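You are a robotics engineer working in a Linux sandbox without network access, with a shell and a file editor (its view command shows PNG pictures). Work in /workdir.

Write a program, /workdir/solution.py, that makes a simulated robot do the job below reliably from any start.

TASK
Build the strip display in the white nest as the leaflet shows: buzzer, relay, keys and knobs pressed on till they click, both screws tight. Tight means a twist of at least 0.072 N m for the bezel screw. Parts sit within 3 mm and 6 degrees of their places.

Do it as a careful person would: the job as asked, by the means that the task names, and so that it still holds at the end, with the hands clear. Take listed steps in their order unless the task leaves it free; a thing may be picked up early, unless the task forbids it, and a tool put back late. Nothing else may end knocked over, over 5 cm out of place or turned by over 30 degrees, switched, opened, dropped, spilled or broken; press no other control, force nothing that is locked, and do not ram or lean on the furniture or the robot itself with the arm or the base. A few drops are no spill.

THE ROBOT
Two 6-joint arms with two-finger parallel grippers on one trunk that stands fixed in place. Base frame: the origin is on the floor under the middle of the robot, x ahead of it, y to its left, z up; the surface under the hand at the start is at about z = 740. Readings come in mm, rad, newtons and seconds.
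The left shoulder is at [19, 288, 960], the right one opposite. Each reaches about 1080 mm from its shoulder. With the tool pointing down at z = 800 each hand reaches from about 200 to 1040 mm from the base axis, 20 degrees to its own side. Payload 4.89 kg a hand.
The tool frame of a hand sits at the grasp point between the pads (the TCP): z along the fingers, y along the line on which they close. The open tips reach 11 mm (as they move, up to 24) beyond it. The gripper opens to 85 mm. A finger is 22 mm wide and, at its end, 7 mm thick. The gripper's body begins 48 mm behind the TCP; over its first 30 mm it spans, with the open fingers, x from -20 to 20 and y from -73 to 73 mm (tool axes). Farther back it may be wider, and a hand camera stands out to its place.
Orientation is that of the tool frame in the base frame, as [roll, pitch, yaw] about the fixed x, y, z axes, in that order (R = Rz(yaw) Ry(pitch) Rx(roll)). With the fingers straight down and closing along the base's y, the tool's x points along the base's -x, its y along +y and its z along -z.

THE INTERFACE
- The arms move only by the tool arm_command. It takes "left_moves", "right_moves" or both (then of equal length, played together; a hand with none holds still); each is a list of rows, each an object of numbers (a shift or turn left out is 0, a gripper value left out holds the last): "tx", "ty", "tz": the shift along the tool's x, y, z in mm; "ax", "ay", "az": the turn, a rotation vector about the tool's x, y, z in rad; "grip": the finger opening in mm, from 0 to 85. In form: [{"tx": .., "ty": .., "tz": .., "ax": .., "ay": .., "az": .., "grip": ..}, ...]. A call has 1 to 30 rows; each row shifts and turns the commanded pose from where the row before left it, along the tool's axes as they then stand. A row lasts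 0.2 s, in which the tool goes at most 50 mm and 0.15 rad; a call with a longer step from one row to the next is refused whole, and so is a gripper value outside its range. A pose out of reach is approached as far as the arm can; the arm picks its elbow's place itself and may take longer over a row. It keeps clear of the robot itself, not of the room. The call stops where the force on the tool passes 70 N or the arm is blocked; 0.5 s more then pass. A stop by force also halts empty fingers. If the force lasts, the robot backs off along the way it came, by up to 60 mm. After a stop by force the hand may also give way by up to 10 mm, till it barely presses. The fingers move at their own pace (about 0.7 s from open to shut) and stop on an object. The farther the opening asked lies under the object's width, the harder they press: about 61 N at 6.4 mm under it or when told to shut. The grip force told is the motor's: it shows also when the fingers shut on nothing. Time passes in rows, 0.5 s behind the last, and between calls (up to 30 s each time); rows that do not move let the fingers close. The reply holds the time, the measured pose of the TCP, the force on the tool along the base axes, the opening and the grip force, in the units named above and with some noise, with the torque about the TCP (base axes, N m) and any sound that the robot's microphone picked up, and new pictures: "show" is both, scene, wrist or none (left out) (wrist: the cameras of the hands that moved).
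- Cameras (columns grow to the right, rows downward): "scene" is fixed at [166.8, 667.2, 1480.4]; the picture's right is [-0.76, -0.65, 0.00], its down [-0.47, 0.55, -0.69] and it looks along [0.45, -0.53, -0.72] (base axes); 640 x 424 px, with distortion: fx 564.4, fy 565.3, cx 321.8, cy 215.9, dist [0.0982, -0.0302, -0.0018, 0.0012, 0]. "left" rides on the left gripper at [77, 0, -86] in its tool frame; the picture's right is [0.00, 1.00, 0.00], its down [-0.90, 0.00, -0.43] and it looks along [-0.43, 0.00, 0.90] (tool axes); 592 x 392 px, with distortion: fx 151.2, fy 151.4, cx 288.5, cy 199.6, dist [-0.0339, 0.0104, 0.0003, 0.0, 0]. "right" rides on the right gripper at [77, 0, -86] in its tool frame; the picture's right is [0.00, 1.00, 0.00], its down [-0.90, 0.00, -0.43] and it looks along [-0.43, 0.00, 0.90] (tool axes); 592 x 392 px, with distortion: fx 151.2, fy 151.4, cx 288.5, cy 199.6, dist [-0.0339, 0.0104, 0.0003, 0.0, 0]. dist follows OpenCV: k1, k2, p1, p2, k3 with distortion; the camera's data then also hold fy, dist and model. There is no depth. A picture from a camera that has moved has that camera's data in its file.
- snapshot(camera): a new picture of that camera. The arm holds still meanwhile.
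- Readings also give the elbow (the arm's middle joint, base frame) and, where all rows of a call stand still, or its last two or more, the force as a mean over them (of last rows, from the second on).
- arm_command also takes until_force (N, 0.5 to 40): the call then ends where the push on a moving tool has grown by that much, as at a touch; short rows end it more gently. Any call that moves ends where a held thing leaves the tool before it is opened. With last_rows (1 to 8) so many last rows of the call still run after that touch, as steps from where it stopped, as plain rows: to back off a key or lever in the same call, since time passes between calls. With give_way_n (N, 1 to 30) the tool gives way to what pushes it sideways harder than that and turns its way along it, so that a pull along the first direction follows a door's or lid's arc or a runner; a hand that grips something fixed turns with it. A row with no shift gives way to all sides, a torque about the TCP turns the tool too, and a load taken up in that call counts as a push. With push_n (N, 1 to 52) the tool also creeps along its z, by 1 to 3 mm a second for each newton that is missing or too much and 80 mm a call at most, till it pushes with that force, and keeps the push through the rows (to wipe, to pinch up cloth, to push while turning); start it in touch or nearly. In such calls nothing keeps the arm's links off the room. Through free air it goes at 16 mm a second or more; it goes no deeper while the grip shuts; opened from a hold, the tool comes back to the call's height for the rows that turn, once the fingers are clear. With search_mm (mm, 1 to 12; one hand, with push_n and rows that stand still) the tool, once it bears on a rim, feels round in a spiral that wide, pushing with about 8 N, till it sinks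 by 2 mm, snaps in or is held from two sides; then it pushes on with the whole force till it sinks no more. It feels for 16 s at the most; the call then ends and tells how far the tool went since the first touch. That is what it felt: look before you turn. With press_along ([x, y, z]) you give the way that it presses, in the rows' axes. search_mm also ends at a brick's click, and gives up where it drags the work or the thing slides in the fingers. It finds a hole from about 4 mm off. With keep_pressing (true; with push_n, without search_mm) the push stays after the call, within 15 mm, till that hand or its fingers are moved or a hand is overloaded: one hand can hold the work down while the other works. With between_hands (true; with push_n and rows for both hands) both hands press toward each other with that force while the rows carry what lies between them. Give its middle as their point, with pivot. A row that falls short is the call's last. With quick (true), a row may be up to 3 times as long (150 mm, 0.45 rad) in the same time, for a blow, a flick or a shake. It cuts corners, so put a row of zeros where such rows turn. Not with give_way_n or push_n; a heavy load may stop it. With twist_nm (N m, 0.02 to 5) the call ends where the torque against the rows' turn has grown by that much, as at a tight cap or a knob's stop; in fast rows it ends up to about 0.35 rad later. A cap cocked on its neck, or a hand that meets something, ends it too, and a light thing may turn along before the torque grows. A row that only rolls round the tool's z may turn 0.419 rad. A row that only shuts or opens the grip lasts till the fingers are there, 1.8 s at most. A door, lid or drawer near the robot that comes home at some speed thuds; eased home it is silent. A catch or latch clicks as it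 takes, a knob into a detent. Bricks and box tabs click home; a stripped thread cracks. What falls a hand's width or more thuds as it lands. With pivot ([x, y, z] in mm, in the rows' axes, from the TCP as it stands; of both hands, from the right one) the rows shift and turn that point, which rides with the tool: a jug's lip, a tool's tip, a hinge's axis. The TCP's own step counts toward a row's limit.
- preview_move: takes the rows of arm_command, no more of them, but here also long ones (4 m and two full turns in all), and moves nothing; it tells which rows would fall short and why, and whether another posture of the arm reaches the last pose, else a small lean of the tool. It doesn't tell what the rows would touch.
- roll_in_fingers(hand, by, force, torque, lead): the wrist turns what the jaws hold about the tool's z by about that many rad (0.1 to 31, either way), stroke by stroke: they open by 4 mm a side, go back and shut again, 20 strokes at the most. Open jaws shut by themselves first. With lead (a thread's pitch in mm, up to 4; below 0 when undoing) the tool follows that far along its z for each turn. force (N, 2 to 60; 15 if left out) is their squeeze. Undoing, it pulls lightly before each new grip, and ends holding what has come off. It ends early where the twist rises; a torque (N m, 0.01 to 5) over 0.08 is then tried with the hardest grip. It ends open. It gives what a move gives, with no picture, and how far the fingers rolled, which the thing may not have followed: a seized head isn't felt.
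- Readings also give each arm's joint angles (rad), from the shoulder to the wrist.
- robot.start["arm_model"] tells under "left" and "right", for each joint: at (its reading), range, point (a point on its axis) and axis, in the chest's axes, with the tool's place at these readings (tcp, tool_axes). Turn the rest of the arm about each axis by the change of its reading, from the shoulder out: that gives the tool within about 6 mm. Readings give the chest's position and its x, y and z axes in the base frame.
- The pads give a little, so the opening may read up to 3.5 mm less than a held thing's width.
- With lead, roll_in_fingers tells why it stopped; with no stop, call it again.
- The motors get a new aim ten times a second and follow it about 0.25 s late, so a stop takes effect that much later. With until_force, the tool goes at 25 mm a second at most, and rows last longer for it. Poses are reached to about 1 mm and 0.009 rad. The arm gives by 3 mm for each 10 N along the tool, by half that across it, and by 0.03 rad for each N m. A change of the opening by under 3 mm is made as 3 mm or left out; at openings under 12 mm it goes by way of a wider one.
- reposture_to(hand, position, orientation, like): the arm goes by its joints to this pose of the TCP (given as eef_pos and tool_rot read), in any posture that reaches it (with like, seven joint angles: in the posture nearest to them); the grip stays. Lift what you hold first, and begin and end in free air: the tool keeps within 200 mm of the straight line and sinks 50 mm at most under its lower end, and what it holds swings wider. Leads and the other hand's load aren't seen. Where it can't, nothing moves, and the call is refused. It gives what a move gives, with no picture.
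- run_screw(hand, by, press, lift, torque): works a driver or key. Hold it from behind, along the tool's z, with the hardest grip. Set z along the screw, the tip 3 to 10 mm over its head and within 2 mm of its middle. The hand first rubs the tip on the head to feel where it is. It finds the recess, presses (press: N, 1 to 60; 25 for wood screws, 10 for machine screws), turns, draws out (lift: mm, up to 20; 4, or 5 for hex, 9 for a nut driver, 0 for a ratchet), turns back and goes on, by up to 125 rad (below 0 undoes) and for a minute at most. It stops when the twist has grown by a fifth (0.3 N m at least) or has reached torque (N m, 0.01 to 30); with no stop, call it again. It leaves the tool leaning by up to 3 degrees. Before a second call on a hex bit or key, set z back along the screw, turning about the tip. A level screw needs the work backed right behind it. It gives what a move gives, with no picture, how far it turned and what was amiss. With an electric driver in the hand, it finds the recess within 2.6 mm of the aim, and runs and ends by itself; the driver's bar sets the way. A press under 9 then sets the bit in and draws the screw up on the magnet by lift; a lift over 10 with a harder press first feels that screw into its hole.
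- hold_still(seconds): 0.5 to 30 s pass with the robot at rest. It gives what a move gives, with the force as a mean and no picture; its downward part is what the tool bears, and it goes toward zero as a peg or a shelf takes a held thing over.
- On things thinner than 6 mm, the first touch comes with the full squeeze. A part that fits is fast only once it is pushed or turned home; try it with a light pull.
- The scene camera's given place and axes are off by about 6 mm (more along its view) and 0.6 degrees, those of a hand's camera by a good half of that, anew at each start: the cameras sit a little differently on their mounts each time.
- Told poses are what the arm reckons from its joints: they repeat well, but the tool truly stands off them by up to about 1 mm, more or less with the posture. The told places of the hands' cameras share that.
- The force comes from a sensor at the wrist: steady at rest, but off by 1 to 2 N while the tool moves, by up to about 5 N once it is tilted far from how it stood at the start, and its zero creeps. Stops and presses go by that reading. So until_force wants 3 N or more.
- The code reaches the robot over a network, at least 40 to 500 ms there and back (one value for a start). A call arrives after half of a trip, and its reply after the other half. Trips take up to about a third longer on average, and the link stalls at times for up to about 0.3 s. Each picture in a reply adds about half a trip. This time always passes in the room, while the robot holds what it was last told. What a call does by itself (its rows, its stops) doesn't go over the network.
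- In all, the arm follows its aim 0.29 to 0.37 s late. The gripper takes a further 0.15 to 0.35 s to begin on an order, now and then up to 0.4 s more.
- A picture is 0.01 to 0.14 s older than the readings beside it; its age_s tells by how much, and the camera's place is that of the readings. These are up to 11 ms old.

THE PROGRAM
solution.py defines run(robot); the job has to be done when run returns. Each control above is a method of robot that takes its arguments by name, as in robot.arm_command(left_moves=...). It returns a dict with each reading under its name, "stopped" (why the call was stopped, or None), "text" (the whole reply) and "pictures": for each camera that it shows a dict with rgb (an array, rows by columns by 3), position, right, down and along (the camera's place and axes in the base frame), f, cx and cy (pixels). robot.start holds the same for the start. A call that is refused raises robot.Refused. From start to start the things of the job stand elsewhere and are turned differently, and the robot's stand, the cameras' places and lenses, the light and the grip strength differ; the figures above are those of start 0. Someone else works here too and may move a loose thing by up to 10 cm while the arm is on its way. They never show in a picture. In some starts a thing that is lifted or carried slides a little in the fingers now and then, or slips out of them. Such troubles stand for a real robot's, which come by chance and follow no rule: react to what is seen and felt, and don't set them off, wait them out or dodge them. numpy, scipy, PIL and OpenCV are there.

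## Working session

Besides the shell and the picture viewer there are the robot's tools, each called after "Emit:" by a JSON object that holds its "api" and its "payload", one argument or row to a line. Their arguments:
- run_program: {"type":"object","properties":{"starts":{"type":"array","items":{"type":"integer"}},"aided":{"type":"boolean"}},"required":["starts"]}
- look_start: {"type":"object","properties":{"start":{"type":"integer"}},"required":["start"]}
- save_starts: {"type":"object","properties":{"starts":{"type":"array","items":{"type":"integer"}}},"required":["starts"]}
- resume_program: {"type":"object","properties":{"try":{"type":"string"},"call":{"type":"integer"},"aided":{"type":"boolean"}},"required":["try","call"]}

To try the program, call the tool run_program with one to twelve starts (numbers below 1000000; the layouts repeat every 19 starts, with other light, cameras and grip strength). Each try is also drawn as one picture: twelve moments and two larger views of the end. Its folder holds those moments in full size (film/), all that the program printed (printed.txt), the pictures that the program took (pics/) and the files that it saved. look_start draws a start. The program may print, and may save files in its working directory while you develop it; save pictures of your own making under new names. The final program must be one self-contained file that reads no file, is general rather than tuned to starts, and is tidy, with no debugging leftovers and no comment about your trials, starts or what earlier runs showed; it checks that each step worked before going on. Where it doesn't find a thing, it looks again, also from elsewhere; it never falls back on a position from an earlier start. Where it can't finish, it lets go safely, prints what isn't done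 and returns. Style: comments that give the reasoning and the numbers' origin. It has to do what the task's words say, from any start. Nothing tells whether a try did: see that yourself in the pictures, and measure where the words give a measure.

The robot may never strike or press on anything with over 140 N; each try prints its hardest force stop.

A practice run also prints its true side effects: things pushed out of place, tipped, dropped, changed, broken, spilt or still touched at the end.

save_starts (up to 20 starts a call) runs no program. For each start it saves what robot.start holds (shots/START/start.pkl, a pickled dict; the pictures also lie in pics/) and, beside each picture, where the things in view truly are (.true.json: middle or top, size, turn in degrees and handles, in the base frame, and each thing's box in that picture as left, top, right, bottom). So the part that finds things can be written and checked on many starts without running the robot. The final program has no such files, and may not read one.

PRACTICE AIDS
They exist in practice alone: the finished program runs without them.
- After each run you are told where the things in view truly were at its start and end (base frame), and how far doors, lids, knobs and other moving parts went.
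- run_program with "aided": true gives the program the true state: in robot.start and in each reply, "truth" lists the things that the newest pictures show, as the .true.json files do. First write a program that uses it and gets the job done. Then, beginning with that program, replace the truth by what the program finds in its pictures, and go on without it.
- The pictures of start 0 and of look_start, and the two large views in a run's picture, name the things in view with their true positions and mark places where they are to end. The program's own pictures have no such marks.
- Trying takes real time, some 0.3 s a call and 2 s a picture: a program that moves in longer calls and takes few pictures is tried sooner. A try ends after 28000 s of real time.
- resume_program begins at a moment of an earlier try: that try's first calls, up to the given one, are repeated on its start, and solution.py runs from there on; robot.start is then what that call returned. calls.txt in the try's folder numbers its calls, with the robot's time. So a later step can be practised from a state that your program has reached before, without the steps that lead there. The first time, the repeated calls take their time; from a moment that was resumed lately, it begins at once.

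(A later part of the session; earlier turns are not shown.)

```bash
cd /workdir && cat dev/s1_vision.py
```

```text
# ----------------------------------------------------------------------------------------------
# Pictures
# ----------------------------------------------------------------------------------------------

class View:
    """A hand camera's picture, with its lens. Its pose (axes: right, down, along) follows the calibration."""

    def __init__(self, picture, arm, told, gap):
        self.rgb = np.ascontiguousarray(picture["rgb"][..., :3]).astype(np.float32)
        self.focal = np.array([picture["f"], picture.get("fy", picture["f"])], float)
        self.centre = np.array([picture["cx"], picture["cy"]]) - 0.5     # told from the picture's corner, not the first pixel
        self.dist = np.array(picture.get("dist", np.zeros(5)), float)
        self.arm, self.told, self.hand = arm, told, hand_shape(gap)

    @property
    def tool(self):
        return shifted(self.told, -self.arm.offset)

    @property
    def pose(self):
        return self.tool @ self.arm.mount

    @property
    def eye(self):
        return self.pose[:3, 3]

    def pixels(self, q):
        """Pixels of points given in the camera's axes."""
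        z = np.maximum(q[..., 2], 1e-3)
        x, y = np.clip(q[..., 0] / z, -4, 4), np.clip(q[..., 1] / z, -4, 4)
        k1, k2, p1, p2, k3 = self.dist
        r2 = x * x + y * y
        k = 1 + r2 * (k1 + r2 * (k2 + r2 * k3))
        bent = np.stack([x * k + 2 * p1 * x * y + p2 * (r2 + 2 * x * x),
                         y * k + p1 * (r2 + 2 * y * y) + 2 * p2 * x * y], -1)
        return bent * self.focal + self.centre

    def project(self, points):
        return self.pixels(apply(inv(self.pose), points))

    def inside(self, uv, margin):
        h, w = self.rgb.shape[:2]
        return np.all((uv >= margin) & (uv <= (w - 1 - margin, h - 1 - margin)), axis=-1)

    def shows(self, points, covers=(), grow=2.0):
        """Which of a list of points are in the picture, and hidden neither by the hand nor by these things."""
        seen, back = self.inside(self.project(points), 2), inv(self.tool)
        seen[seen] = ~self.hand.hides(apply(back, points[seen]), apply(back, self.eye), grow)
        seen[seen] = in_sight(points[seen], self.eye, covers, grow)
        return seen

    def on_level(self, points, z):
        """Where the lines of sight through these points meet the level z."""
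        return self.eye + (points - self.eye) * (self.eye[2] - z) / (self.eye[2] - points[..., 2:])

    def slant(self, points):
        """The tangent of the angle between the line of sight and the plumb line."""
        return size((points - self.eye)[..., :2]) / np.maximum(self.eye[2] - points[..., 2], 1e-3)

    @cached_property
    def tint(self):
        """Each pixel's lightness, warmth (red over blue) and greenness, as logarithms against the table's.

        Light and colour cast multiply the colours, so they drop out. The table is known as the coolest
        large surface under the camera; its colour is then followed across the picture."""
        c = np.log(cv2.GaussianBlur(self.rgb, (0, 0), 0.5) + 6)
        tint = np.stack([c.mean(2), c[..., 0] - c[..., 2], c[..., 1] - (c[..., 0] + c[..., 2]) / 2], -1)
        small = cv2.resize(tint, None, fx=0.25, fy=0.25, interpolation=cv2.INTER_AREA)
        below = grid(self.eye + (80, 0, 0), (220, 280), 10, TABLE).reshape(-1, 3)
        found = sample(small, self.project(below[self.shows(below)]) / 4)
        found = found[found[:, 0] >= np.percentile(found[:, 0], 25)]
        table = np.median(found[found[:, 1] <= np.percentile(found[:, 1], 35)], 0)
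        bare = ((size(small[..., 1:] - table[1:]) < 0.08) & (abs(small[..., 0] - table[0]) < 0.5)).astype(np.float32)
        local = ((cv2.GaussianBlur(small * bare[..., None], (0, 0), 4) + 0.02 * table)
                 / (cv2.GaussianBlur(bare, (0, 0), 4)[..., None] + 0.02))
        return (tint - cv2.resize(local, tint.shape[1::-1])).astype(np.float32)

    def tint_at(self, points):
        return sample(self.tint, self.project(points))


def in_sight(points, eye, things, grow=2.0):
    """Which of a list of points none of these things hides from the eye."""
    seen = np.ones(len(points), bool)
    for thing in things:
        back = inv(thing.pose)
        seen[seen] = ~thing.shape.hides(apply(back, points[seen]), apply(back, eye), grow)
    return seen


def sample(image, uv, smooth=cv2.INTER_LINEAR):
    """The image at an array of pixels."""
    flat = np.asarray(uv, np.float32).reshape(-1, 2)
    rows = np.pad(flat, ((0, 256 - len(flat) % 256), (0, 0))).reshape(-1, 256, 2)
    out = cv2.remap(image, rows, None, smooth, borderMode=cv2.BORDER_REPLICATE)
    return out.reshape(-1, 3)[:len(flat)].reshape(uv.shape[:-1] + (3,))


def dimple(view, face, radii):
    """How much darker than all round it a dot near the middle of that face is: over 0.15 where it has a bore."""
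    middles = grid((0, 0), 1.5, 0.5, 0).reshape(-1, 1, 3)
    ring = np.array([(math.cos(a), math.sin(a), 0) for a in np.arange(0, 2 * PI, PI / 6)])
    dot, rim = (view.tint_at(apply(face, middles + ring * (*r, 0)))[..., 0] for r in ((0.6, 0.6), radii))
    return (rim.min(1) - dot.mean(1)).max()


def plan_view(views, points, covers=()):
    """The tints at a grid of points, mostly from the camera that stood most nearly above; and which were seen."""
    total, weight = np.zeros(points.shape), np.zeros(points.shape[:-1])
    for view in views:
        slant = view.slant(points)
        seen = slant < 1.5
        # Where a known thing lies anywhere along the line of sight, the pixel tells nothing new.
        seen[seen] = view.shows(view.on_level(points[seen], TABLE), covers)
        w = np.exp(-6 * slant[seen])
        total[seen] += w[:, None] * view.tint_at(points[seen])
        weight[seen] += w
    return (total / np.maximum(weight, 1e-12)[..., None]).astype(np.float32), weight > 0


# ----------------------------------------------------------------------------------------------
# Shapes, and fitting their edges to pictures
# ----------------------------------------------------------------------------------------------

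class Shape:
    """A part as boxes and upright cylinders, with the edges that show on it."""

    def __init__(self, step=3.0, padding=0.0):
        self.step, self.padding = step, padding     # padding: how far it may reach beyond its solids
        self.points, self.tangents, self.signs = np.zeros((0, 3)), np.zeros((0, 3)), np.zeros(0)
        self.boxes, self.cylinders, self.box_outlines, self.outlines = [], [], [], []

    def _add(self, points, tangents, sign):
        self.points = np.vstack([self.points, points])
        self.tangents = np.vstack([self.tangents, tangents])
        self.signs = np.r_[self.signs, np.full(len(points), sign)]
        return self

    def line(self, a, b, sign=0):
        """sign: 0 for any step in colour, 1 for a thin bright line."""
        a, b = np.array(a, float), np.array(b, float)
        n = max(1, round(size(b - a) / self.step - 0.4))
        return self._add(a + np.outer((np.arange(n) + 1) / (n + 1), b - a), np.tile(unit(b - a), (n, 1)), sign)

    def rect(self, x, y, z, length, width, sign=0):
        corners = [(x + i * length / 2, y + j * width / 2, z) for i, j in ((-1, -1), (1, -1), (1, 1), (-1, 1))]
        for i in range(4):
            self.line(corners[i], corners[(i + 1) % 4], sign)
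        return self

    def circle(self, x, y, z, radius):
        n = 4 * max(2, round(PI / 2 * radius / self.step))
        a = np.arange(n) * 2 * PI / n
        return self._add(np.c_[x + radius * np.cos(a), y + radius * np.sin(a), np.full(n, z)],
                         np.c_[-np.sin(a), np.cos(a), np.zeros(n)], 0)

    def box(self, x, y, z0, z1, length, width, edges="top"):
        self.boxes.append([x - length / 2, y - width / 2, z0, x + length / 2, y + width / 2, z1])
        if "outline" in edges:
            self.box_outlines.append(np.reshape(self.boxes[-1], (2, 3)))
        if "top" in edges:
            self.rect(x, y, z1, length, width)
        if "foot" in edges:
            self.rect(x, y, z0, length, width)
        if "side" in edges:
            for i in (-1, 1):
                for j in (-1, 1):
                    corner = (x + i * length / 2, y + j * width / 2)
                    self.line((*corner, z0), (*corner, z1))
        return self

    def cylinder(self, x, y, z0, z1, radius, edges="top"):
        self.cylinders.append([x, y, z0, z1, radius])
        if "top" in edges:
            self.circle(x, y, z1, radius)
        if "foot" in edges:
            self.circle(x, y, z0, radius)
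        if "side" in edges:
            self.outlines.append((x, y, z0, z1, radius))
        return self

    def edges(self, eye):
        """Points, tangents and kinds of the edges, with the outlines as seen from eye."""
        extra = Shape(self.step)
        for ends in self.box_outlines:      # an edge is on the outline where just one of its faces shows
            facing = np.array([eye < ends[0], eye > ends[1]])
            for k, i, j in np.ndindex(3, 2, 2):
                a, b, line = (k + 1) % 3, (k + 2) % 3, ends.copy()
                if facing[i, a] != facing[j, b]:
                    line[:, a], line[:, b] = ends[i, a], ends[j, b]
                    extra.line(*line)
        for x, y, z0, z1, radius in self.outlines:
            far = math.hypot(eye[0] - x, eye[1] - y)
            if far > 3 * radius:
                for side in (-1, 1):
                    a = heading((eye[0] - x, eye[1] - y)) + side * math.acos(radius / far)
                    foot = (x + radius * math.cos(a), y + radius * math.sin(a))
                    extra.line((*foot, z0), (*foot, z1))
        return (np.vstack([self.points, extra.points]), np.vstack([self.tangents, extra.tangents]),
                np.r_[self.signs, extra.signs])

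    @cached_property
    def bounds(self):
        """The lowest and the highest corner of the box round it all."""
        corners = [c for b in self.boxes for c in (b[:3], b[3:])]
        corners += [c for x, y, z0, z1, r in self.cylinders for c in ((x - r, y - r, z0), (x + r, y + r, z1))]
        return np.min(corners, 0), np.max(corners, 0)

    def hides(self, points, eye, grow=-0.03):
        """Which points (all in the shape's axes) lie behind its solids, these grown by so many mm."""
        d, grow = eye - points, grow + self.padding * (grow >= 0)
        d = np.where(np.abs(d) < 1e-6, 1e-6, d)

        def through(low, high):
            t0, t1 = (low - grow - points) / d, (high + grow - points) / d
            return np.maximum(np.minimum(t0, t1).max(1), 0) < np.minimum(np.maximum(t0, t1).min(1), 1)

        near = through(*self.bounds)
        points, d = points[near], d[near]
        hidden = np.zeros(len(points), bool)
        if not len(points):
            return near
        for box in np.array(self.boxes):
            hidden |= through(box[:3], box[3:])
        flat = (d[:, :2] ** 2).sum(1)
        for x, y, z0, z1, radius in self.cylinders:
            o = points[:, :2] - (x, y)
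            mid = -(o * d[:, :2]).sum(1) / flat
            half = np.sqrt(np.maximum(mid ** 2 - ((o ** 2).sum(1) - (radius + grow) ** 2) / flat, 0))
            t0, t1 = (z0 - grow - points[:, 2]) / d[:, 2], (z1 + grow - points[:, 2]) / d[:, 2]
            hidden |= (np.maximum(np.maximum(mid - half, np.minimum(t0, t1)), 0)
                       < np.minimum(np.minimum(mid + half, np.maximum(t0, t1)), 1))
        near[near] = hidden
        return near

    def distance(self, points):
        """How far each point (in the shape's axes) is from its solids; 0 inside."""
        least = np.full(len(points), np.inf)
        for box in np.array(self.boxes):
            least = np.minimum(least, box_distance(points, box[:3], box[3:]))
        for x, y, z0, z1, radius in self.cylinders:
            out = np.maximum(size(points[:, :2] - (x, y)) - radius, 0)
            least = np.minimum(least, np.hypot(out, points[:, 2] - np.clip(points[:, 2], z0, z1)))
        return np.maximum(least - self.padding, 0)


def box_points(low, high, step):
    """Points all over a box's faces."""
    axes = [np.linspace(a, b, 2 + int((b - a) / step - 0.01)) for a, b in zip(low, high)]
    points = np.stack(np.meshgrid(*axes), -1).reshape(-1, 3)
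    return points[((points == low) | (points == high)).any(1)]


def box_distance(points, low, high):
    return size(points - np.clip(points, low, high))


def seen_edges(view, shape, to_camera, covers):
    """The shape's edge points that the picture shows. covers: (shape, its pose in the camera's axes)."""
    eye = inv(to_camera)[:3, 3]
    points, tangents, signs = shape.edges(eye)
    q = apply(to_camera, points)
    uv = view.pixels(q)
    along = view.pixels(apply(to_camera, points + 0.1 * tangents)) - uv
    keep = (q[:, 2] > 10) & view.inside(uv, 6) & ~shape.hides(points, eye)
    keep &= size(along) > 0.03 * view.focal[0] / np.maximum(q[:, 2], 10)
    for cover, pose in covers:
        back = inv(pose)
        keep &= ~cover.hides(apply(back, q), back[:3, 3], 1.2)
    along = unit(along)
    return np.flatnonzero(keep), points[keep], uv[keep], np.c_[-along[keep, 1], along[keep, 0]], signs[keep]


def find_edges(view, uv, normals, signs, reach):
    """How far along each normal, within reach pixels, the edge lies, and how strong it is."""
    if not len(uv):
        return np.zeros(0), np.zeros(0)
    s = np.arange(-reach - 3, reach + 3.01, 0.25)
    across = uv[:, None] + s[None, :, None] * normals[:, None]
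    along = np.c_[normals[:, 1], -normals[:, 0]][:, None]
    profile = sum(sample(view.rgb, across + k * along, cv2.INTER_CUBIC) for k in (-0.8, 0, 0.8)) / 3
    slope = 4 * ndimage.gaussian_filter1d(profile, 2.0, axis=1, order=1)
    ridge = -16 * ndimage.gaussian_filter1d(profile.mean(2), 3.2, axis=1, order=2)
    strength = np.where(signs[:, None] == 1, 2 * ridge, np.sqrt((slope ** 2).mean(2)))
    peak = np.zeros_like(strength, bool)
    peak[:, 1:-1] = (strength[:, 1:-1] >= strength[:, :-2]) & (strength[:, 1:-1] > strength[:, 2:])
    # Of several edges in reach, a strong and near one is taken.
    score = np.where(peak & (np.abs(s) <= reach), np.sqrt(np.maximum(strength, 0)) * np.exp(-(s / reach) ** 2), 0)
    best, rows = np.clip(score.argmax(1), 1, len(s) - 2), np.arange(len(uv))
    left, top, right = (strength[rows, best + k] for k in (-1, 0, 1))
    offset = s[best] + 0.125 * (left - right) / np.minimum(left - 2 * top + right, -1e-6)
    found = score[rows, best] > 0
    return np.where(found, offset, 0), np.where(found, top, 0)


@dataclass
class Fit:
    values: np.ndarray
    spread: np.ndarray      # of each value, from the scatter of the edges
    share: float            # of the edge points in view, those found within a pixel
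    count: int              # edge points in view


def fit(scene, sigma, reaches=(6, 4, 2.5, 1.5, 1.5)):
    """Finds the values (start: zeros, expected size: sigma) that lay the shapes' edges on the pictures'.

    scene(values) lists (view, shape, the shape's pose in the camera's axes, covers)."""
    sigma = np.array(sigma, float)
    x = np.zeros(len(sigma))
    info, share, count = np.diag(sigma ** -2.0), 0.0, 0
    for reach in reaches:
        marks, strengths = [], []
        for view, shape, pose, covers in scene(x):
            _, points, uv, normals, signs = seen_edges(view, shape, pose, covers)
            offset, strength = find_edges(view, uv, normals, signs, reach)
            marks.append((points, normals, uv + offset[:, None] * normals))
            strengths.append(strength)
        strength = np.concatenate(strengths)
        count = len(strength)
        if count < 4:
            return Fit(x, sigma, 0.0, count)

        def misses(values):
            return np.concatenate([((view.pixels(apply(pose, points)) - goal) * normals).sum(1)
                                   for (view, _, pose, _), (points, normals, goal) in zip(scene(values), marks)])

        r = misses(x)
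        J = np.array([(misses(x + 1e-4 * np.eye(len(x))[i]) - r) / 1e-4 for i in range(len(x))]).T
        # The grain makes slopes of about 2 grey levels a pixel; an edge is placed to about 0.4 pixel.
        trust = np.clip((strength - 2) / 6, 0, 1) / 0.4 ** 2
        step = np.zeros(len(x))
        for scale in (reach, reach / 2, reach / 3, reach / 4, reach / 4):
            w = trust / (1 + ((r + J @ step) / scale) ** 2)
            info = J.T @ (J * w[:, None]) + np.diag(sigma ** -2.0)
            step = -np.linalg.solve(info, J.T @ (w * r) + x / sigma ** 2)
        x = x + step
        share = float(np.mean((np.abs(r + J @ step) < 1) & (strength > 3)))
    return Fit(x, np.sqrt(np.diag(np.linalg.inv(info))), share, count)
```

```bash
cd /workdir && cat dev/s2_parts.py dev/s3_find.py | head -530 | cut -c1-200 | head -c 29500
```

```text
# ----------------------------------------------------------------------------------------------
# The things. Sizes and tints are measured on the things themselves. Each has its origin under its
# middle, z up and x along the strip, away from the orange tab.
# ----------------------------------------------------------------------------------------------

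TABLE = 740.0
NEST_TOP = 12.0
PINS = [(-70.0, -15.0), (-70.0, 15.0), (32.0, -15.0), (32.0, 15.0)]
SWITCHES = {"red key": (50.0, 12.0), "blue key": (50.0, -12.0), "white key": (67.0, 0.0)}
BUZZER_PEG, RELAY_PEG, SCREEN_X = -52.0, -27.5, -19.0
SHAFT_X, SCREW_X = 92.0, 112.0
DRIVER_X, DRIVER_TIP = 42.0, 5.0        # the drivers stand this far from their block's middle, this high
LEAFLET_LEAN = 0.54


def nest_shape():
    s = Shape().box(0, 0, 0, NEST_TOP, 299, 95).rect(-128.5, 0, NEST_TOP, 12, 22)
    for j in (-1, 1):
        for i in (-1, 1):
            s.box(i * 86.7, j * 32.7, NEST_TOP, 17, 62.6, 13.3, "")
        s.box(-129, j * 18.2, NEST_TOP, 17, 13, 13.8, "")
    return s.box(129, 0, NEST_TOP, 17, 13, 50, "")


def housing_shape():
    s = Shape(2.0).rect(0, 0, 13.6, 239.6, 48.2, sign=1).box(-127.5, 0, 0, 8.3, 11, 18)
    s.box(0, 0, 0, 2, 241, 50, "")
    for i in (-1, 1):
        s.box(0, i * 24.1, 0, 13.5, 241.6, 2, "").box(i * 119.8, 0, 0, 13.5, 2, 50.2, "")
        s.cylinder(i * SCREW_X, 0, 2, 30.8, 5.35).circle(i * SCREW_X, 0, 30.8, 2.1)
    for x, y in PINS:
        s.cylinder(x, y, 2, 28, 2, "")
    for x in (-97, -35, 60, 97):        # the ribs under the board
        s.line((x, -17, 9), (x, 17, 9), sign=1)
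    return s


def board_shape():
    s = Shape(2.0).box(0, 0, 0, 2, 208, 42.7).box(2.9, 0, 2, 12.1, 22.2, 16.2)
    s.cylinder(BUZZER_PEG, 0, 2, 7.5, 2.3).box(RELAY_PEG, 0, 2, 6, 10.3, 6.1)
    for x, y in SWITCHES.values():
        s.box(x, y, 2, 5.4, 8.6, 8.6)
    for i in (-1, 1):
        s.box(i * SHAFT_X, 0, 2, 8.1, 12.2, 12.2).cylinder(i * SHAFT_X, 0, 8.1, 34, 2.8, "")
    for x, y in PINS:
        s.circle(x, y, 2, 2.35)
    return s


def screen_shape():
    s = Shape(2.0).box(0, 0, 0, 7.5, 114, 43).rect(0, 0, 8, 92, 37.6)
    for x, y in PINS:
        s.circle(x - SCREEN_X, y, 7.5, 2.5)
    return s


def bezel_shape():
    s = Shape(2.0).box(0, 0, 0, 25, 248.3, 57.8, "outline").rect(SCREEN_X, 0, 25, 88, 33.7)
    for x, y in SWITCHES.values():
        s.circle(x, y, 25, 6.5)
    for i in (-1, 1):
        s.circle(i * SHAFT_X, 0, 25, 4.2).circle(i * SCREW_X, 0, 25, 2.66)
    return s


def block_shape():
    """The tool block, with the hand driver that stays in it."""
    return Shape(4.0).box(0, 0, 0, 70, 190, 70, "top side").cylinder(DRIVER_X, 0, 70, 197, 16, "")


def driver_shape():
    """The electric driver, from its tip up. Its body is rounded; the black panels and the cross on top are sharp."""
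    s = Shape(2.0).box(0, 0, 114, 221, 42, 42, "").cylinder(0, 0, 78, 114, 15, "").cylinder(0, 0, 0, 78, 3, "")
    for i in (-1, 1):
        s.line((i * 2, 0, 221.6), (i * 7, 0, 221.6), sign=1).line((0, i * 2, 221.6), (0, i * 7, 221.6), sign=1)
        for z in (118, 128.4, 191.7):
            s.line((i * 21.3, -13.1, z), (i * 21.3, 13.1, z))
        for y in (-13.1, 13.1):
            s.line((i * 21.3, y, 128.4), (i * 21.3, y, 191.7))
    return s


def leaflet_shape():
    """The leaflet's stand, as steps under the leaning face. The origin is on its front edge."""
    s = Shape(6.0, padding=13)
    back, top = 265 * math.tan(LEAFLET_LEAN), 265
    s.line((0, -209, 0), (0, 209, 0)).line((0, -209, 0), (back, -209, top)).line((0, 209, 0), (back, 209, top))
    for share in np.arange(1, 25) / 24:
        s.box(back * share + 100, 0, 0, top * share, 200, 418, "")
    return s


def round_shape(radius, height, edges="top foot side"):
    return Shape(1.0).cylinder(0, 0, 0, height, radius, edges)


SHAPES = {
    "nest": nest_shape(), "housing": housing_shape(), "board": board_shape(), "screen": screen_shape(),
    "bezel": bezel_shape(), "block": block_shape(), "driver": driver_shape(), "leaflet": leaflet_shape(),
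    "holder": Shape(2.0).box(0, 0, 0, 13, 90, 40),
    "buzzer": round_shape(7, 10), "spacer": round_shape(6, 11).circle(0, 0, 11, 2.5),
    "relay": Shape(1.0).box(0, 0, 0, 10, 17, 13, "top foot side"), "knob": round_shape(11.3, 15, "").circle(0, 0, 15, 10.5),
    "screw": round_shape(2, 16, "side").cylinder(0, 0, 16, 20, 4.5, "top foot"),
    **{key: round_shape(5.5, 24) for key in SWITCHES}, "lump": round_shape(9, 15),
}

# How a thing lies on its side: its pose over the spot under its middle, with its top toward x. A screw rests on
# head and tip, so its axis rises by 9 degrees; its spot is under the head.
LYING = {
    "screw": at(z=4.7) @ pitched(math.radians(81)) @ at(z=-18),
    **{kind: at(z=SHAPES[kind].bounds[1][1]) @ pitched(PI / 2) @ at(z=-SHAPES[kind].bounds[1][2] / 2, yaw=PI / 2)
       for kind in (*SWITCHES, "spacer", "buzzer", "knob", "relay")},
}

# The parts with a bore in the foot alone, and the half axes of a ring on the foot just outside it.
BORED = {"buzzer": (4.5, 4.5), "relay": (7, 4.8), "knob": (6, 6), **{key: (3, 3) for key in SWITCHES}}

# Lightness, warmth and greenness against the blue table; anything grey is 0.27 warmer than that.
WHITE, GREY, BLACK = (0.25, 0.27, -0.03), (-0.08, 0.28, -0.04), (-0.8, 0.26, -0.04)
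GREEN, ORANGE, YELLOW = (-0.62, 0.08, 0.36), (-0.3, 0.9, -0.1), (-0.1, 1.15, 0.28)
RED, BLUE, GLASS = (-0.52, 0.95, -0.39), (-0.44, -0.57, -0.14), (-0.92, 0.08, -0.11)


def tip_length(gap):
    """How far the finger tips reach beyond the TCP at that opening; they swing on an arc."""
    return float(np.interp(gap, (0, 12, 20, 40, 60, 85), (23.6, 24, 23.7, 22, 18.2, 10.5)))


def hand_shape(gap):
    """What the hand hides from its own camera, in the tool's axes: pads, links, knuckles and palm."""
    tip, s = tip_length(gap), Shape()
    for j in (-1, 1):
        s.box(0, j * (gap / 2 + 3.5), tip - 38, tip, 21, 7, "").box(0, j * (gap / 2 + 9), tip - 45, tip - 25, 15, 8, "")
        s.box(0, j * (gap / 2 + 7), tip - 55, tip - 38, 38, 14, "").box(0, j * (gap / 2 + 20), tip - 62, tip - 41, 27, 20, "")
        s.box(0, j * (gap / 10 + 38), -80, tip - 57, 38, gap / 5 + 36, "")
    return s.box(0, 0, -100, -56, 50, 70, "")


class Thing:
    """A thing of a known kind, at its pose in the base frame."""

    def __init__(self, kind, pose, seen_from=0.0, hemmed=False):
        self.kind, self.pose, self.shape = kind, pose, SHAPES[kind]
        self.seen_from = seen_from      # how far away the camera was that placed it
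        self.hemmed = hemmed            # it borders on another thing, and may be a mere strip of shadow

    @property
    def upright(self):
        return self.pose[2, 2] > 0.7

    @property
    def middle(self):
        return apply(self.pose, np.mean(self.shape.bounds, 0))

    @property
    def radius(self):
        return size(self.shape.bounds[1] - self.shape.bounds[0]) / 2

    @property
    def on_work(self):
        """Whether it is a small part that rests on something, and not on the table."""
        return self.radius < 20 and self.middle[2] > TABLE + 14

    @property
    def corners(self):
        return apply(self.pose, box_points(*self.shape.bounds, 1000))

    def distance(self, points):
        return self.shape.distance(apply(inv(self.pose), points))


def align(things, views, covers, sigma, reaches=(4, 2.5, 1.5, 1.5), axes=None):
    """Moves the things together so that their edges lie on the pictures'. Gives the motion and the fit.

    sigma: the expected shift and turn, along these axes (the base's if none) at the first thing's middle."""
    pivot = np.eye(4) if axes is None else axes.copy()
    pivot[:3, 3] = things[0].middle
    near = [c for c in covers if c not in things
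            and size(c.middle - pivot[:3, 3]) < c.radius + things[0].radius + 100]
    cameras = [inv(view.pose) for view in views]
    fixed = [[(view.hand, inv(view.arm.mount))] + [(c.shape, camera @ c.pose) for c in near]
             for view, camera in zip(views, cameras)]

    def motion(values):
        return pivot @ frame(values[:3], values[3:]) @ inv(pivot)

    def scene(values):
        out, moved = [], motion(values)
        for view, camera, hiding in zip(views, cameras, fixed):
            placed = [(thing.shape, camera @ moved @ thing.pose) for thing in things]
            out += [(view, *placed[i], hiding + placed[:i] + placed[i + 1:]) for i in range(len(placed))]
        return out

    found = fit(scene, np.maximum(sigma, 1e-4), reaches)
    return motion(found.values), found


def on_plane(shift, turn):
    """The sigma of a thing that slides and turns on a level surface."""
    return shift, shift, 0.3, 0, 0, turn


# ----------------------------------------------------------------------------------------------
# Finding things in pictures
# ----------------------------------------------------------------------------------------------

# The large things, in the order in which they are sought: the height, length and width of the face that
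# shows from above, and its tint (the screen's glass mirrors the lamps, so it has none).
LARGE = {
    "nest": (12, 299, 95, WHITE), "block": (70, 190, 70, None), "leaflet": (0, 30, 418, WHITE),
    "bezel": (25, 248, 58, BLACK), "board": (2, 208, 43, GREEN), "housing": (10, 242, 50, GREY),
    "holder": (13, 90, 40, WHITE), "screen": (8, 114, 43, None),
}

# Coloured spots that tell one end of a thing from the other.
MARKS = {
    "nest": [((-128.5, 0, 12), ORANGE)], "housing": [((-127.5, 0, 8), ORANGE)],
    "board": [((50, 12, 5), RED), ((50, -12, 5), BLUE)],
    "block": [((-DRIVER_X, 0, z), RED) for z in (125, 170, 220)] + [((DRIVER_X, 0, z), YELLOW) for z in (125, 180)],
}


def bareness(tint):
    """1 on the bare table, also in a shadow, and 0 on anything else."""
    return np.exp(-(size(tint[..., 1:]) / 0.14) ** 2 - (np.minimum(tint[..., 0] + 0.3, 0) / 0.3) ** 2)


def likeness(tint, colour):
    return np.exp(-size((tint - colour) / (0.45, 0.25, 0.2)) ** 2)


def shows_colour(tint, colour):
    """1 where the tint has that strong hue, however light or dark; 0 on grey and on other hues."""
    hue, wanted = (tint - GREY)[..., 1:], unit(np.subtract(colour, GREY)[1:])
    return np.clip(hue @ wanted / 0.35 - 0.2, 0, 1) * np.clip((unit(hue) @ wanted - 0.85) / 0.1, 0, 1) * (bareness(tint) < 0.3)


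def find_table(views):
    """The table's outline, as half planes (nx, ny, d): nx x + ny y < d on the table."""
    points = grid((620, 0), (450, 700), 3, TABLE)
    tint, seen = plan_view(views, points)
    labels, count = ndimage.label(ndimage.binary_opening(seen & (bareness(tint) > 0.45), iterations=4))
    if not count:
        raise Trouble("the table isn't seen")
    bare = points[labels == np.bincount(labels[labels > 0]).argmax()][:, :2]
    corners = cv2.approxPolyDP(cv2.convexHull(bare.astype(np.float32)), 5, True)[:, 0]
    normals = unit(np.roll(corners, -1, 0) - corners) @ np.array([[0, -1], [1, 0]])
    return np.c_[normals, (normals * corners).sum(1)]


def inward(outline, points):
    """How far inside the table's outline these points lie."""
    return (outline[:, 2] - np.asarray(points)[..., :2] @ outline[:, :2].T).min(-1)


def best_places(layers, cells, period):
    """The best few (score, row, column, yaw) for a pattern. layers: maps that are to be high, each with the
    function that says where, given points in the pattern's axes. cells: the maps' grid round the origin."""
    best, best_yaw = np.zeros(layers[0][0].shape, np.float32), np.zeros(layers[0][0].shape)
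    for yaw in np.arange(0, period, 0.07):
        score, turned = 1, apply(at(yaw=-yaw), cells)[..., :2]
        for values, where in layers:
            mask = where(turned).astype(np.float32)
            score = score * cv2.filter2D(values.astype(np.float32), -1, mask / mask.sum(), borderType=cv2.BORDER_CONSTANT)
        best_yaw[score > best] = yaw
        best = np.maximum(best, score)
    peaks = np.argwhere((best == ndimage.maximum_filter(best, 15)) & (best > max(0.06, 0.6 * best.max())))
    return sorted(((best[i, j], i, j, best_yaw[i, j]) for i, j in peaks), reverse=True)[:3]


def marks_match(thing, views):
    """How well the thing's coloured spots show where they should, from 0 to 1."""
    spots = [(apply(thing.pose, [point]), colour) for point, colour in MARKS.get(thing.kind, ())]
    found = [shows_colour(view.tint_at(p)[0], colour) for view in views for p, colour in spots if view.shows(p)[0]]
    return np.mean(found) if found else 0.0


def find_large(kind, views, known, outline, middle=(620, 0), half=(420, 680)):
    """The large thing of that kind, standing on the table in that area; None if it isn't there."""
    height, length, width, colour = LARGE[kind]
    points = grid(middle, half, 4, TABLE + height)
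    tint, seen = plan_view(views, points, known)
    bare, depth = bareness(tint), inward(outline, points)
    filled = (1 - bare) * (1 if colour is None else 0.3 + 0.7 * likeness(tint, colour))

    def outside(p):     # of the leaflet, only the foot of the face counts
        return (np.abs(p - (length / 2 if kind == "leaflet" else 0, 0)) - (length / 2, width / 2)).max(-1)

    def ring(p):
        return (np.abs(outside(p) - 9) < 5) & (p[..., 0] < (length if kind == "leaflet" else np.inf))

    layers = [(np.where(depth < -10, 0, np.where(seen, filled, 0.2)), lambda p: outside(p) < -1),
              (np.where(seen & (depth > 0), bare, 0.7), ring)]
    if kind == "block":
        # Only where a driver stands does its colour show at every height.
        levels = [plan_view(views, grid(middle, half, 4, TABLE + z))[0] for z in (125, 155, 185)]
        red, yellow = (np.mean([shows_colour(level, c) for level in levels], 0) for c in (RED, YELLOW))
        layers[1:] = [(red, lambda p: size(p + (DRIVER_X, 0)) < 20), (yellow, lambda p: size(p - (DRIVER_X, 0)) < 15)]
    cells = grid((0, 0), 4 * (math.hypot(length, width) // 8 + 6), 4, 0)
    best, best_score = None, 0.9
    for match, i, j, yaw in best_places(layers, cells, 2 * PI if kind in ("leaflet", "block") else PI):
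        near = sorted(views, key=lambda view: size(view.eye[:2] - points[i, j, :2]))[:3]
        for turn in (0, PI) if kind in ("nest", "bezel", "board", "housing") else (0,):
            thing = Thing(kind, at(*points[i, j, :2], TABLE, yaw + turn))
            motion, found = align([thing], near, known, on_plane(6, 0.06), (5, 3, 2, 1.5))
            thing.pose = motion @ thing.pose
            thing.pose[2, 3] = TABLE
            score = match + found.share + 0.5 * marks_match(thing, near)
            if score > best_score and found.count > 30:
                best, best_score = thing, score
    return best


def find_fallen(kind, views, known, middle):
    """A large part near that place, also where it rests askew on other things; None if it isn't there."""
    height, length, width, colour = (8, 92, 38, GLASS) if kind == "screen" else LARGE[kind]
    tall = [thing for thing in known if thing.kind in ("block", "driver", "leaflet")]
    cells = grid((0, 0), 4 * (math.hypot(length, width) // 8 + 6), 4, 0)

    def outside(p):
        return (np.abs(p) - (length / 2, width / 2)).max(-1)

    best, best_score = None, 0.0
    for lift in (5, 20, 35):
        points = grid(middle, 280, 4, TABLE + height + lift)
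        tint, seen = plan_view(views, points, tall)
        like = np.where(seen, likeness(tint, colour) * (1 - bareness(tint)), 0.2)
        layers = [(like, lambda p: outside(p) < -1), (1 - like, lambda p: np.abs(outside(p) - 9) < 5)]
        for _, i, j, yaw in best_places(layers, cells, PI):
            for turn in (0,) if kind == "screen" else (0, PI):
                thing = Thing(kind, at(*points[i, j, :2], TABLE + lift, yaw + turn))
                for reaches in ((8, 6, 4, 3), (4, 2.5, 1.5, 1.5)):
                    motion, found = align([thing], views, tall, (6, 6, 8, 0.15, 0.08, 0.06), reaches, thing.pose)
                    thing.pose = motion @ thing.pose
                score = found.share + 0.3 * marks_match(thing, views)
                log("   fallen", lift, thing.middle, thing.pose[2, :2], round(found.share, 2), round(score, 2), found.count) if found.share > 0.6 else 0
                if score > best_score and found.share > 0.7 and found.count > 150:
                    best, best_score = thing, score
    if best and best.corners[:, 2].max() < TABLE + best.shape.bounds[1][2] + 3.5:
        best.pose = at(*best.pose[:2, 3], TABLE, heading(best.pose[:3, 0]))       # it lies flat on the table
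    return best


def find_stray(kind, pairs, nest):
    """A small part that has fallen on the nest or the work, or None. pairs: two pairs of pictures, each from one
    place, from before and after the fall. What has changed in both is the part's outline from two sides."""
    def changed(pair, points):
        before, after = pair
        return size((after.tint_at(points) - before.tint_at(points)) * (1, 1.5, 1.5))

    # Thin lines are left out: they show where the work has shifted a little.
    points = np.array([apply(nest.pose, grid((0, 0), (160, 56), 1, z)) for z in range(15, 60, 3)])
    both = ndimage.grey_opening(np.min([changed(pair, points) for pair in pairs], 0), (1, 3, 3))
    both = ndimage.gaussian_filter(np.minimum(both, 0.5), (1, 3, 3))
    seed = points[np.unravel_index(both.argmax(), both.shape)]
    log("   stray", seed, both.max())
    if both.max() < 0.1:
        return None
    around, shape = grid(seed, 24, 1, seed[2]).reshape(-1, 3), SHAPES[kind]
    outlines = [(after.on_level(around, TABLE), after.eye, np.clip(changed((before, after), around) / 0.15 - 1, 0, 1))
                for before, after in pairs]

    def misfit(pose):
        back = inv(pose)
        return sum(((shape.hides(apply(back, ends), apply(back, eye), 0.4) - mask) ** 2).sum() for ends, eye, mask in outlines)

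    def refined(pose):
        pose = shifted(pose, seed - Thing(kind, pose).middle)
        shift = optimize.minimize(lambda shift: misfit(shifted(pose, shift)), np.zeros(3), method="Nelder-Mead", options={
            "initial_simplex": np.vstack([np.zeros(3), 3 * np.eye(3)]), "xatol": 0.3, "fatol": 2}).x
        return shifted(pose, shift)

    yaws = np.arange(0, 2 * PI if kind == "screw" else PI, PI / 12)
    poses = [at(yaw=yaw) for yaw in (yaws if kind == "relay" else [0])] + [at(yaw=yaw) @ LYING[kind] for yaw in yaws]
    return Thing(kind, min(map(refined, poses), key=misfit))


@dataclass
class Spot:
    """A patch on the table that isn't the table's colour."""
    place: np.ndarray
    yaw: float
    length: float
    width: float
    tint: np.ndarray
    cut: float          # the share of its rim that borders on something hidden

    @property
    def kind(self):
        """What small part it looks like, if any. The limits lie half way between the parts' tints and sizes."""
        light, warm, green = self.tint
        if self.length > 38 or (green > 0.15 and warm < 0.55):
            return None
        if warm < -0.25:
            return "blue key"
        if green < -0.18 and warm > 0.3:
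            return "red key"
        if warm > 0.42 - 0.3 * min(light, 0):
            return "relay" if green > 0.12 * warm else "spacer"
        if self.width > max(16.5, 0.82 * self.length):
            return "knob"
        if light < -0.55 and self.width > max(6, 0.45 * self.length):
            return "buzzer"
        if light > -0.2 and warm > 0.19 and self.width > 9.5:
            return "white key"
        return "screw" if warm > 0.05 and self.length < 28 else None

    @property
    def strange(self):
        """Too large for a small part, and no shadow."""
        return self.length > 38 and self.width > 14 and size(self.tint[1:]) > 0.15


def hull_of(bare):
    """The table is convex, so the hull of its bare part leaves out the floor beyond its edge."""
    corners = cv2.convexHull(np.argwhere(bare)[:, ::-1].astype(np.int32))
    return cv2.fillConvexPoly(np.zeros(bare.shape, np.uint8), corners, 1) > 0


def find_spots(view, known, outline):
    """The patches that a picture shows beside the known things, strongest colour first."""
    height = view.eye[2] - TABLE
    step = height / 170                                     # about a pixel
    points = grid(view.eye, 1.2 * height, step, TABLE + 5)  # half way up a small part
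    tint, seen = plan_view([view], points)
    seen[seen] = view.shows(view.on_level(points[seen], TABLE), known, 1 + 1.5 * step)
    smooth = cv2.GaussianBlur(tint, (0, 0), 0.8)
    # A thing differs from the table in hue (1 for a grey one), or is darker than any shadow.
    strength = np.maximum(size(smooth[..., 1:]) / GREY[1], -2 * smooth[..., 0] - 0.9)
    bare = ndimage.binary_opening(seen & (strength < 0.3) & (inward(outline, points) > -10), iterations=2)
    if bare.sum() < 100:
        return []
    free = seen & ndimage.binary_erosion(hull_of(bare))
    border = ~ndimage.binary_erosion(seen)
    peaks = free & (strength == ndimage.maximum_filter(np.where(free, strength, 0), 5)) & (strength > 0.22)
    hue, spots = unit(smooth[..., 1:]), []

    def spread_from(seed, where):
        labels, _ = ndimage.label(free & where)
        return ndimage.binary_fill_holes(labels == labels[seed])

    for seed in sorted(map(tuple, np.argwhere(peaks)), key=lambda seed: -strength[seed]):
        if not free[seed]:
            continue
        patch = spread_from(seed, strength > 0.5 * min(strength[seed], 0.9))
        if size(smooth[seed][1:]) > 0.45:
            # A coloured thing ends where its own hue does. A mere dot of colour is the black buzzer's brass.
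            coloured = spread_from(seed, (hue @ hue[seed] > 0.85) & (strength > 0.5 * strength[seed]))
            if coloured.sum() * step ** 2 > 60 or np.median(smooth[patch, 0]) > -0.6:
                patch = coloured
        area, inner = patch.sum() * step ** 2, ndimage.distance_transform_edt(patch)
        free &= ~ndimage.binary_dilation(patch, iterations=4)       # colours bleed by a few pixels
        if area > 20 and inner.max() > 1.2:
            xy = points[patch][:, :2]
            spread, axes = np.linalg.eigh(np.cov(xy.T))
            spots.append(Spot(xy.mean(0), heading(axes[:, 1]), math.sqrt(12 * spread[1]), (2 * inner.max() - 1) * step,
                              np.median(tint[inner > 0.3 * inner.max()], 0), border[inner == 1].mean()))
    return spots


def place_screw(view, spot, covers):
    """A lying screw's pose near that spot, and how well it fits (0 to 1).

    Its bright steel has no steady edges, so its outline is laid on how much of the table's blue is covered."""
    square = grid(spot, 25, 0.5, TABLE + 3.8)
    tint = view.tint_at(square)
    blue = np.exp(tint[..., 0]) * (1 - tint[..., 1] / GREY[1])
    covered = np.clip((0.65 - blue) / 0.4, 0, 1)        # a shadow takes a third of the blue at most
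    seen = view.shows(view.on_level(square.reshape(-1, 3), TABLE), covers, 1.5).reshape(blue.shape)
    bare = ndimage.binary_opening((covered < 0.2) & (bareness(tint) > 0.4) | ~seen, iterations=3)
    table = hull_of(bare) if bare.any() else bare
    beyond = 0.5 * ndimage.distance_transform_edt(~table)
    points, covered = square[seen & table], covered[seen & table]
    xy = points[:, :2]
    near = covered * (size(xy - spot[:2]) < 14)
    if near.sum() < 20:
        return at(*spot[:2], TABLE) @ LYING["screw"], 0.0

    def outline_of(values):
        """The lens blurs the head's corners off: it shows as an oval of 7 x 8.4 mm."""
        along, across = apply(inv(at(*values[:2], 0, values[2])), points)[:, :2].T
        head = 3.8 * (np.hypot((along + 0.8) / 3.5, across / 4.2) - 1)
        return np.clip(0.5 - np.minimum(head, np.maximum(abs(along + 9) - 9, abs(across) - 2)) / 1.2, 0, 1)

    def misfit(values):
        """The shank may overhang the table's edge, but not the heavy head."""
        overhang = ndimage.map_coordinates(beyond, (values[:2, None] - square[0, 0, :2, None]) / 0.5, order=1, mode="nearest")
        return ((outline_of(values) - covered) ** 2).sum() + 100 * overhang[0]

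    def refined(yaw):
        first = np.r_[middle + 6 * np.array([math.cos(yaw), math.sin(yaw)]), yaw]
        return optimize.minimize(misfit, first, method="Nelder-Mead", options={
            "initial_simplex": first + np.vstack([np.zeros(3), np.diag([1.5, 1.5, 0.15])]), "xatol": 0.01, "fatol": 0.1})

    middle = near @ xy / near.sum()
    longest = heading(np.linalg.eigh(np.cov(xy.T, aweights=near))[1][:, 1])
    best = min(refined(longest), refined(longest + PI), key=lambda result: result.fun).x
    model, close = outline_of(best), size(xy - best[:2] + 7 * np.array([math.cos(best[2]), math.sin(best[2])])) < 15
    overlap = np.minimum(model, covered)[close].sum() / (np.maximum(model, covered)[close].sum() + 1)
    return at(*best[:2], TABLE, best[2]) @ LYING["screw"], overlap


def place_again(thing, view, covers):
    """Lays a thing that rests on the table on a new picture. Gives its pose and how well it fits (0 to 1)."""
    covers = [cover for cover in covers if cover is not thing]
    if thing.kind == "screw":
        return place_screw(view, thing.middle, covers)
    motion, found = align([thing], [view], covers, on_plane(2, 0.1 if thing.radius < 20 else 0.03))
    pose = motion @ thing.pose
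    pose[2, 3] = thing.pose[2, 3]
    return pose, found.share * min(1, found.count / 20)


def postures(kind, place, yaw):
    """The ways in which a small part may rest with its middle there, the likelier ones first."""
    yaws = yaw + np.arange(0, PI, PI / 6)
    upright = [at(*place[:2], TABLE, a) for a in (yaws if kind == "relay" else [0])]
    lying = [at(*place[:2], TABLE, a) @ LYING[kind] for a in ([yaw] if kind in (*SWITCHES, "screw") else yaws)]
    return lying if kind == "screw" else lying + upright if kind in SWITCHES else upright + lying
```

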